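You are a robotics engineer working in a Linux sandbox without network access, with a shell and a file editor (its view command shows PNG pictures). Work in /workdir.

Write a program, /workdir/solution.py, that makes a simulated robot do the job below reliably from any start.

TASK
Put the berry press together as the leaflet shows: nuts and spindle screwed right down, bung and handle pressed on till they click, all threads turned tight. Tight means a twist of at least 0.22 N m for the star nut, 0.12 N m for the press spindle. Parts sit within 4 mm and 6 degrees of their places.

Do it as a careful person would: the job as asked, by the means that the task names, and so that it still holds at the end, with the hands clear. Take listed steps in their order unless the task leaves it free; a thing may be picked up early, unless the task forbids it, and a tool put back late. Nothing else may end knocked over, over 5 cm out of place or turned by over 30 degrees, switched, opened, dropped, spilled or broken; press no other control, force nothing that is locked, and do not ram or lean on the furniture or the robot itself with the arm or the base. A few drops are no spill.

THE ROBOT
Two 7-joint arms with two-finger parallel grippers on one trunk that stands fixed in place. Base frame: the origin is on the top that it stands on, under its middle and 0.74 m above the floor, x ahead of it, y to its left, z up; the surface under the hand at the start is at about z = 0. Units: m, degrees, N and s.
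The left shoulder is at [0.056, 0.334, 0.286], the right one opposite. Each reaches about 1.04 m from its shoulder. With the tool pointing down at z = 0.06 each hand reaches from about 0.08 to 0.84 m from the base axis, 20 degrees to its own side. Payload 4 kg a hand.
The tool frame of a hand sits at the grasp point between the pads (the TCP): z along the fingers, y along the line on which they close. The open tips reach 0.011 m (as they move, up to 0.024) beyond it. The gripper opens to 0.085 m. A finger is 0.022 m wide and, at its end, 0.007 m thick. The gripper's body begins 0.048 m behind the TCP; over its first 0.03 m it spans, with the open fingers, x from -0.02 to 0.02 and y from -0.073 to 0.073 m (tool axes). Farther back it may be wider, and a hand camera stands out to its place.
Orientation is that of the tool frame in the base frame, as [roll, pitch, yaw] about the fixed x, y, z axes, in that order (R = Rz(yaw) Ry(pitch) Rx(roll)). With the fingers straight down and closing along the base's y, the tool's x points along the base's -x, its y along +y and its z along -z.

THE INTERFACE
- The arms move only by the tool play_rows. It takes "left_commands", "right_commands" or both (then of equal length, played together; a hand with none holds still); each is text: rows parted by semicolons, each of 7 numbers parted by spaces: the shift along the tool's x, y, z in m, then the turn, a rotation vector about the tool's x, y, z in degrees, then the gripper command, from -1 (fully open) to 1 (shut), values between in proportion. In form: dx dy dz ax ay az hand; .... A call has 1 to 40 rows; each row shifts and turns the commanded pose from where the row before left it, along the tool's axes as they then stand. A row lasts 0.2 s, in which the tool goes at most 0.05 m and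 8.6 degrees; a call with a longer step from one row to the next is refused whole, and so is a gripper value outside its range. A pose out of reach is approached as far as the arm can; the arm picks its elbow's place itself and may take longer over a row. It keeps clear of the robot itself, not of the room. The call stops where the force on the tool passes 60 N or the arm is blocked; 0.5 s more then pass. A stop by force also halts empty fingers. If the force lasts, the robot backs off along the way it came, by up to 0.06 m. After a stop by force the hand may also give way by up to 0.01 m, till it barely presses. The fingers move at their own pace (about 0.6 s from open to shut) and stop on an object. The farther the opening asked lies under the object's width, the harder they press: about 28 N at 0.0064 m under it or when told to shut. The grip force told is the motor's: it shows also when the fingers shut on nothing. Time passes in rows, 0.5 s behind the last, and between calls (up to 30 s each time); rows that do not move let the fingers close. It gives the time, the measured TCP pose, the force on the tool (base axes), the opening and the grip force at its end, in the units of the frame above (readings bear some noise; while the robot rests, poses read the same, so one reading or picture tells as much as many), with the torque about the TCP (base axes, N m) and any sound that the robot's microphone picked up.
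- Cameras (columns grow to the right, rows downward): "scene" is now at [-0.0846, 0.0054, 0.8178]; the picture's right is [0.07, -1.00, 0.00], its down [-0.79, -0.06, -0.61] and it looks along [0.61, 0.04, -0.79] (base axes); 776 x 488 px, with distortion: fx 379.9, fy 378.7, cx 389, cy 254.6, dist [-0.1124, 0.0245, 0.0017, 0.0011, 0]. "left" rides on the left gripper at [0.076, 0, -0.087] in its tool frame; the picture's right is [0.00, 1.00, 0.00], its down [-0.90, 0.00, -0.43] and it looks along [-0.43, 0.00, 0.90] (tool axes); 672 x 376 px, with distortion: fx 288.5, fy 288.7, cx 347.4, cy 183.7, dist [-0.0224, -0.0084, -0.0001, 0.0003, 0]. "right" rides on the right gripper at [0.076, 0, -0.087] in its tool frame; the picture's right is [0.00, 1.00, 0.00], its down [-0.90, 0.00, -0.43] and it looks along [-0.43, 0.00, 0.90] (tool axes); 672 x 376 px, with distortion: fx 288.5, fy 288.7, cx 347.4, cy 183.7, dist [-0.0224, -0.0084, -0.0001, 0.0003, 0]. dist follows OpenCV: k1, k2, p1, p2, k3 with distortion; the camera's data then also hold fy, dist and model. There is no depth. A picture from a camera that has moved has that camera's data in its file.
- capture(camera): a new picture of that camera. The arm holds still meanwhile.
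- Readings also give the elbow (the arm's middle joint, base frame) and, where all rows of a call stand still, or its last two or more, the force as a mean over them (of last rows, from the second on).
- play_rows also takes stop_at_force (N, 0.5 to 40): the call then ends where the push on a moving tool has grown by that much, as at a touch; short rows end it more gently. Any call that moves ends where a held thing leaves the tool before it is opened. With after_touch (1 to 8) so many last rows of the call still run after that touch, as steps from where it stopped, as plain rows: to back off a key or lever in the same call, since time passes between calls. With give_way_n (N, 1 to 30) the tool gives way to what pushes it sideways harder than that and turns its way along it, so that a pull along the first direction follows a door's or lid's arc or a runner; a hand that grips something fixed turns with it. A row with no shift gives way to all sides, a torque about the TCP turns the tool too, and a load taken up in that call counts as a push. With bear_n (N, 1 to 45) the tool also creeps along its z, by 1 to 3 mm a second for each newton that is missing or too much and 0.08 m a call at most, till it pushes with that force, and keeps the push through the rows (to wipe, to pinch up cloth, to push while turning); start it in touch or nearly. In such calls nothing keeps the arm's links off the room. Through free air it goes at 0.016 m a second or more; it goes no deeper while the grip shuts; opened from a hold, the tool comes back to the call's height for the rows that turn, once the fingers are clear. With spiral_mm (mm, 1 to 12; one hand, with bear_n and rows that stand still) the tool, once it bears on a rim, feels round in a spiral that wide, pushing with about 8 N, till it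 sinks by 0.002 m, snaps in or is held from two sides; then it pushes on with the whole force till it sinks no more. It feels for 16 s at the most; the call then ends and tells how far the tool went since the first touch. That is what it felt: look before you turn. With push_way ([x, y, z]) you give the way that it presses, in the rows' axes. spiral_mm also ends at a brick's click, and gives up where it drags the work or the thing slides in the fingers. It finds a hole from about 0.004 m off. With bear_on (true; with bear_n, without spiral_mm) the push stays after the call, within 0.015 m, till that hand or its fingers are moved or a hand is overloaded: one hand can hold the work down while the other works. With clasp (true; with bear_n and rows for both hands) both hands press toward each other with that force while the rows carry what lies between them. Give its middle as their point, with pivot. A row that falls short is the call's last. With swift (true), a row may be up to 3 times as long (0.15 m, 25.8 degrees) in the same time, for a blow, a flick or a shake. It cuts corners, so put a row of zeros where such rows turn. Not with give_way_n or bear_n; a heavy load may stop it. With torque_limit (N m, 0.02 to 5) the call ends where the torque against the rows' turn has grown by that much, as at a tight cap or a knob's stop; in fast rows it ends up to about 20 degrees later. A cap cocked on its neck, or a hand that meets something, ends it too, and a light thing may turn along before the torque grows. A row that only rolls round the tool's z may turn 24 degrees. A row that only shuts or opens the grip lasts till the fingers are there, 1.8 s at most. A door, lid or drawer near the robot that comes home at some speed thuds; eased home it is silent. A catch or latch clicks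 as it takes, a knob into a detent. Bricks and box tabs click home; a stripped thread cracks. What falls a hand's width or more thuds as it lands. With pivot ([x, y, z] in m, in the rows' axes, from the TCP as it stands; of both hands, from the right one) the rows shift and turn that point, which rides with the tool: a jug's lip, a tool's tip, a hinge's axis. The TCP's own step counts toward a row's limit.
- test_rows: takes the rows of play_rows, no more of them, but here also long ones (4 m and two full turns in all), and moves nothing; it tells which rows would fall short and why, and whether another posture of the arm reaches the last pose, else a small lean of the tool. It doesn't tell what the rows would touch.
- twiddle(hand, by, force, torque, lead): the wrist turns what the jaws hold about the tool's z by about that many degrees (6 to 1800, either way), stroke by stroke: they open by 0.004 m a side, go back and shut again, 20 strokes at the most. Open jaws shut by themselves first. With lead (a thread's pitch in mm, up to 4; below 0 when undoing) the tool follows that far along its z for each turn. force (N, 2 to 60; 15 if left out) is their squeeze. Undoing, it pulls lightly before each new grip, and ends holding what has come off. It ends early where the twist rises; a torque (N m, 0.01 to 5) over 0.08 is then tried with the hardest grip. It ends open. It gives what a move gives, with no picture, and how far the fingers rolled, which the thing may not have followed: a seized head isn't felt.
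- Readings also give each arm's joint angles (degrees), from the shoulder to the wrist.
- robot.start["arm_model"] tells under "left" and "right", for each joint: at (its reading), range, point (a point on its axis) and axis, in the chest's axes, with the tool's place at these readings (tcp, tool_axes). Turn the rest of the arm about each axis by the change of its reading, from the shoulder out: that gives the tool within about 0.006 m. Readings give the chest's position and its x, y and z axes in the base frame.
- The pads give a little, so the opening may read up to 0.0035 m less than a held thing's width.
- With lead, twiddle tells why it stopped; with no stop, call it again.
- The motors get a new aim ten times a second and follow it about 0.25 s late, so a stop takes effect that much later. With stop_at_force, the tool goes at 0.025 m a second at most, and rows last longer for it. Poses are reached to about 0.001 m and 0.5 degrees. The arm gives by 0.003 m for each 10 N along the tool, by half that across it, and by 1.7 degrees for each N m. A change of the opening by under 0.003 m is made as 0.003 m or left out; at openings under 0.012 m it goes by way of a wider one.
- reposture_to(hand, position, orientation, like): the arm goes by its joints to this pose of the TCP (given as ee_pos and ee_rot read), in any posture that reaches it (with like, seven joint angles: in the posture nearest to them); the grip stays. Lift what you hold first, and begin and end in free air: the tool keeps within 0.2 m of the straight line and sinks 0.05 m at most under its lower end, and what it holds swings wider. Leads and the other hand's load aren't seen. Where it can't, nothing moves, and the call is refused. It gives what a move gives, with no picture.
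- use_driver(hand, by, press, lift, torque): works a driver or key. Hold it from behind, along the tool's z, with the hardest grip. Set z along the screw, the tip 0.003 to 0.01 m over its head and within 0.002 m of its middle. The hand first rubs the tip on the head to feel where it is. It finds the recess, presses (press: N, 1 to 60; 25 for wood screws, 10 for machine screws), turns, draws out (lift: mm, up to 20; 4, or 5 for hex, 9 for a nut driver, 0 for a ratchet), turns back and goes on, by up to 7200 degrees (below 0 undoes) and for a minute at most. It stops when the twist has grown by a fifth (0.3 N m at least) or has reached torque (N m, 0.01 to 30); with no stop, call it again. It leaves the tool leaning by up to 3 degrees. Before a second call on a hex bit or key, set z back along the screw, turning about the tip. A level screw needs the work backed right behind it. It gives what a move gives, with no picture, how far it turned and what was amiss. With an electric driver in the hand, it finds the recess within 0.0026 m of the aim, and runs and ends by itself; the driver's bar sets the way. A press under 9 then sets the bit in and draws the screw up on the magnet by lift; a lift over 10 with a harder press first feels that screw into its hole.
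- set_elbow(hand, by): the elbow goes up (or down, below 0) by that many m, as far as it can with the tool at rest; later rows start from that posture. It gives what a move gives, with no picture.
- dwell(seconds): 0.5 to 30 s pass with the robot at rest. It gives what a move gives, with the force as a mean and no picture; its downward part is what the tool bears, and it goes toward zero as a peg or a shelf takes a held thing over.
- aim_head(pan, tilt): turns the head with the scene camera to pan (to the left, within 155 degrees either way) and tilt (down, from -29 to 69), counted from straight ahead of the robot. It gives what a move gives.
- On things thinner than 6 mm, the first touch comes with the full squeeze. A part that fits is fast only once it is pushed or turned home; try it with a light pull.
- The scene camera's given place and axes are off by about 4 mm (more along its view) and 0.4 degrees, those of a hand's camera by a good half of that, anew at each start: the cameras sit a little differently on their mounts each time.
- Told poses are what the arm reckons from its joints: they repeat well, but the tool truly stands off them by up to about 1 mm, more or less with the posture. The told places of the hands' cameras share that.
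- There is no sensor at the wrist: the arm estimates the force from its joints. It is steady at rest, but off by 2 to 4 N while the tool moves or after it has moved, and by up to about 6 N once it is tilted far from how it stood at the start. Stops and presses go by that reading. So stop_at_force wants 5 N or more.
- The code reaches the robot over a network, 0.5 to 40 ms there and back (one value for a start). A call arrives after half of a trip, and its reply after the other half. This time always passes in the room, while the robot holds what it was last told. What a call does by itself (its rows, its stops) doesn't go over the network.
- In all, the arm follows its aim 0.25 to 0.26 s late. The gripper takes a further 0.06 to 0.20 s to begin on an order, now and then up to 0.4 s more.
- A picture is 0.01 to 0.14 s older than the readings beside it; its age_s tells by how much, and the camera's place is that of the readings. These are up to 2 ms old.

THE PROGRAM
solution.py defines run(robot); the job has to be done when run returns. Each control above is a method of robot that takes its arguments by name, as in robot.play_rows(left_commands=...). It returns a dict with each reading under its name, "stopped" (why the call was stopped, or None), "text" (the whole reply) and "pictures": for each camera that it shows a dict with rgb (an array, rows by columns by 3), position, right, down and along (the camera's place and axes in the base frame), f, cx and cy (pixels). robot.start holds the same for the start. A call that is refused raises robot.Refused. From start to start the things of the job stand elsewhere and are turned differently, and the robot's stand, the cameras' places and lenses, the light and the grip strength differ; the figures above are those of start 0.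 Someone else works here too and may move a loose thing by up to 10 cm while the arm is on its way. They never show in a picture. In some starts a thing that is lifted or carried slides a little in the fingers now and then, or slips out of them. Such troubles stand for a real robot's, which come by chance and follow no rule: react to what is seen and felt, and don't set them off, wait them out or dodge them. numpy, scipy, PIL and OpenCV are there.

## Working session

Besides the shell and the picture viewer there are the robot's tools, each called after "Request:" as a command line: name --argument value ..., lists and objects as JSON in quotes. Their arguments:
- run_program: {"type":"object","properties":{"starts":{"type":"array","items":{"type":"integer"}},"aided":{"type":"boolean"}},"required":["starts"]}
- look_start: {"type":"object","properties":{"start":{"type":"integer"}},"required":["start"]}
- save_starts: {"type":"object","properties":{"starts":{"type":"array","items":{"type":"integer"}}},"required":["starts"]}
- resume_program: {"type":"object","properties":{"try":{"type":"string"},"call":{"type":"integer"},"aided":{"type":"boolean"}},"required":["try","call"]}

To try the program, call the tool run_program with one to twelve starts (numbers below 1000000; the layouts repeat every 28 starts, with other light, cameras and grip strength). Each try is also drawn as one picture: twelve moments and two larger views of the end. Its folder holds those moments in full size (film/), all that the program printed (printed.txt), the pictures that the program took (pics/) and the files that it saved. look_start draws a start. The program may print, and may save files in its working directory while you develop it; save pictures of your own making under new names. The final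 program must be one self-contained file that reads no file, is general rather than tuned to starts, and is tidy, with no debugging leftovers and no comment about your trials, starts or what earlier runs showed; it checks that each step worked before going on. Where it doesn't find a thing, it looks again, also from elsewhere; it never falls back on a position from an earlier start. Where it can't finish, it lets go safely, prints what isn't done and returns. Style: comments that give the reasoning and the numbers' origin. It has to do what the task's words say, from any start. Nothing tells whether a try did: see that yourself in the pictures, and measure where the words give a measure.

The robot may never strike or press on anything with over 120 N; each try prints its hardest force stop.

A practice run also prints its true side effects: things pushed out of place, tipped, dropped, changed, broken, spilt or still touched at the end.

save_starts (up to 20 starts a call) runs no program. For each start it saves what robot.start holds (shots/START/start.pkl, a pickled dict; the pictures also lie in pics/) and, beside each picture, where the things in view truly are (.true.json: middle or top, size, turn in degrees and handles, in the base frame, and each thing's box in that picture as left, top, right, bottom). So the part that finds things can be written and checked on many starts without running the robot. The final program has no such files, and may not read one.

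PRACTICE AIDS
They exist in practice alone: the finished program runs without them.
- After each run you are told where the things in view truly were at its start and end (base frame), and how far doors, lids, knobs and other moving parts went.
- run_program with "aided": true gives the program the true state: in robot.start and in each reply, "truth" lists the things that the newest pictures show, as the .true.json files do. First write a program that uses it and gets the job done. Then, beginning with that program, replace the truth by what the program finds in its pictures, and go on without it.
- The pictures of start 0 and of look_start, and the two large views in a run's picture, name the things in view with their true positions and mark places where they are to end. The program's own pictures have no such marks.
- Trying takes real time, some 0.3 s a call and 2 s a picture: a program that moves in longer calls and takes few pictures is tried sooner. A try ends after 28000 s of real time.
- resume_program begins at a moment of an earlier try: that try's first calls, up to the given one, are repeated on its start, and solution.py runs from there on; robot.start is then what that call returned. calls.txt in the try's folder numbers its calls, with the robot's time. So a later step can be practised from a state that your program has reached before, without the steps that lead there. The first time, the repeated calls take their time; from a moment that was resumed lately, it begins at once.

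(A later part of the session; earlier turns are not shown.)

View /workdir/tmp/m.png

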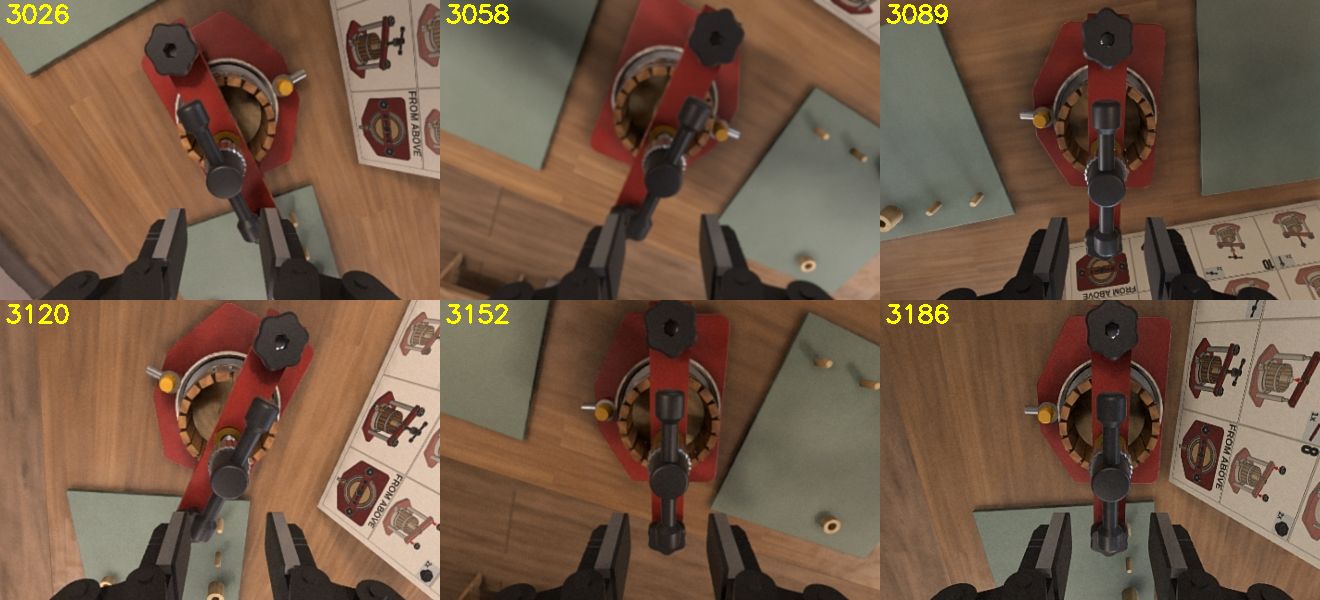

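```bash
cd /workdir && md5sum solution.py && wc -l solution.py && python3 -m py_compile solution.py && echo compiled
```

```text
bcc36d586d89f871fb61133657ed4ad9  solution.py
1968 solution.py
compiled
```

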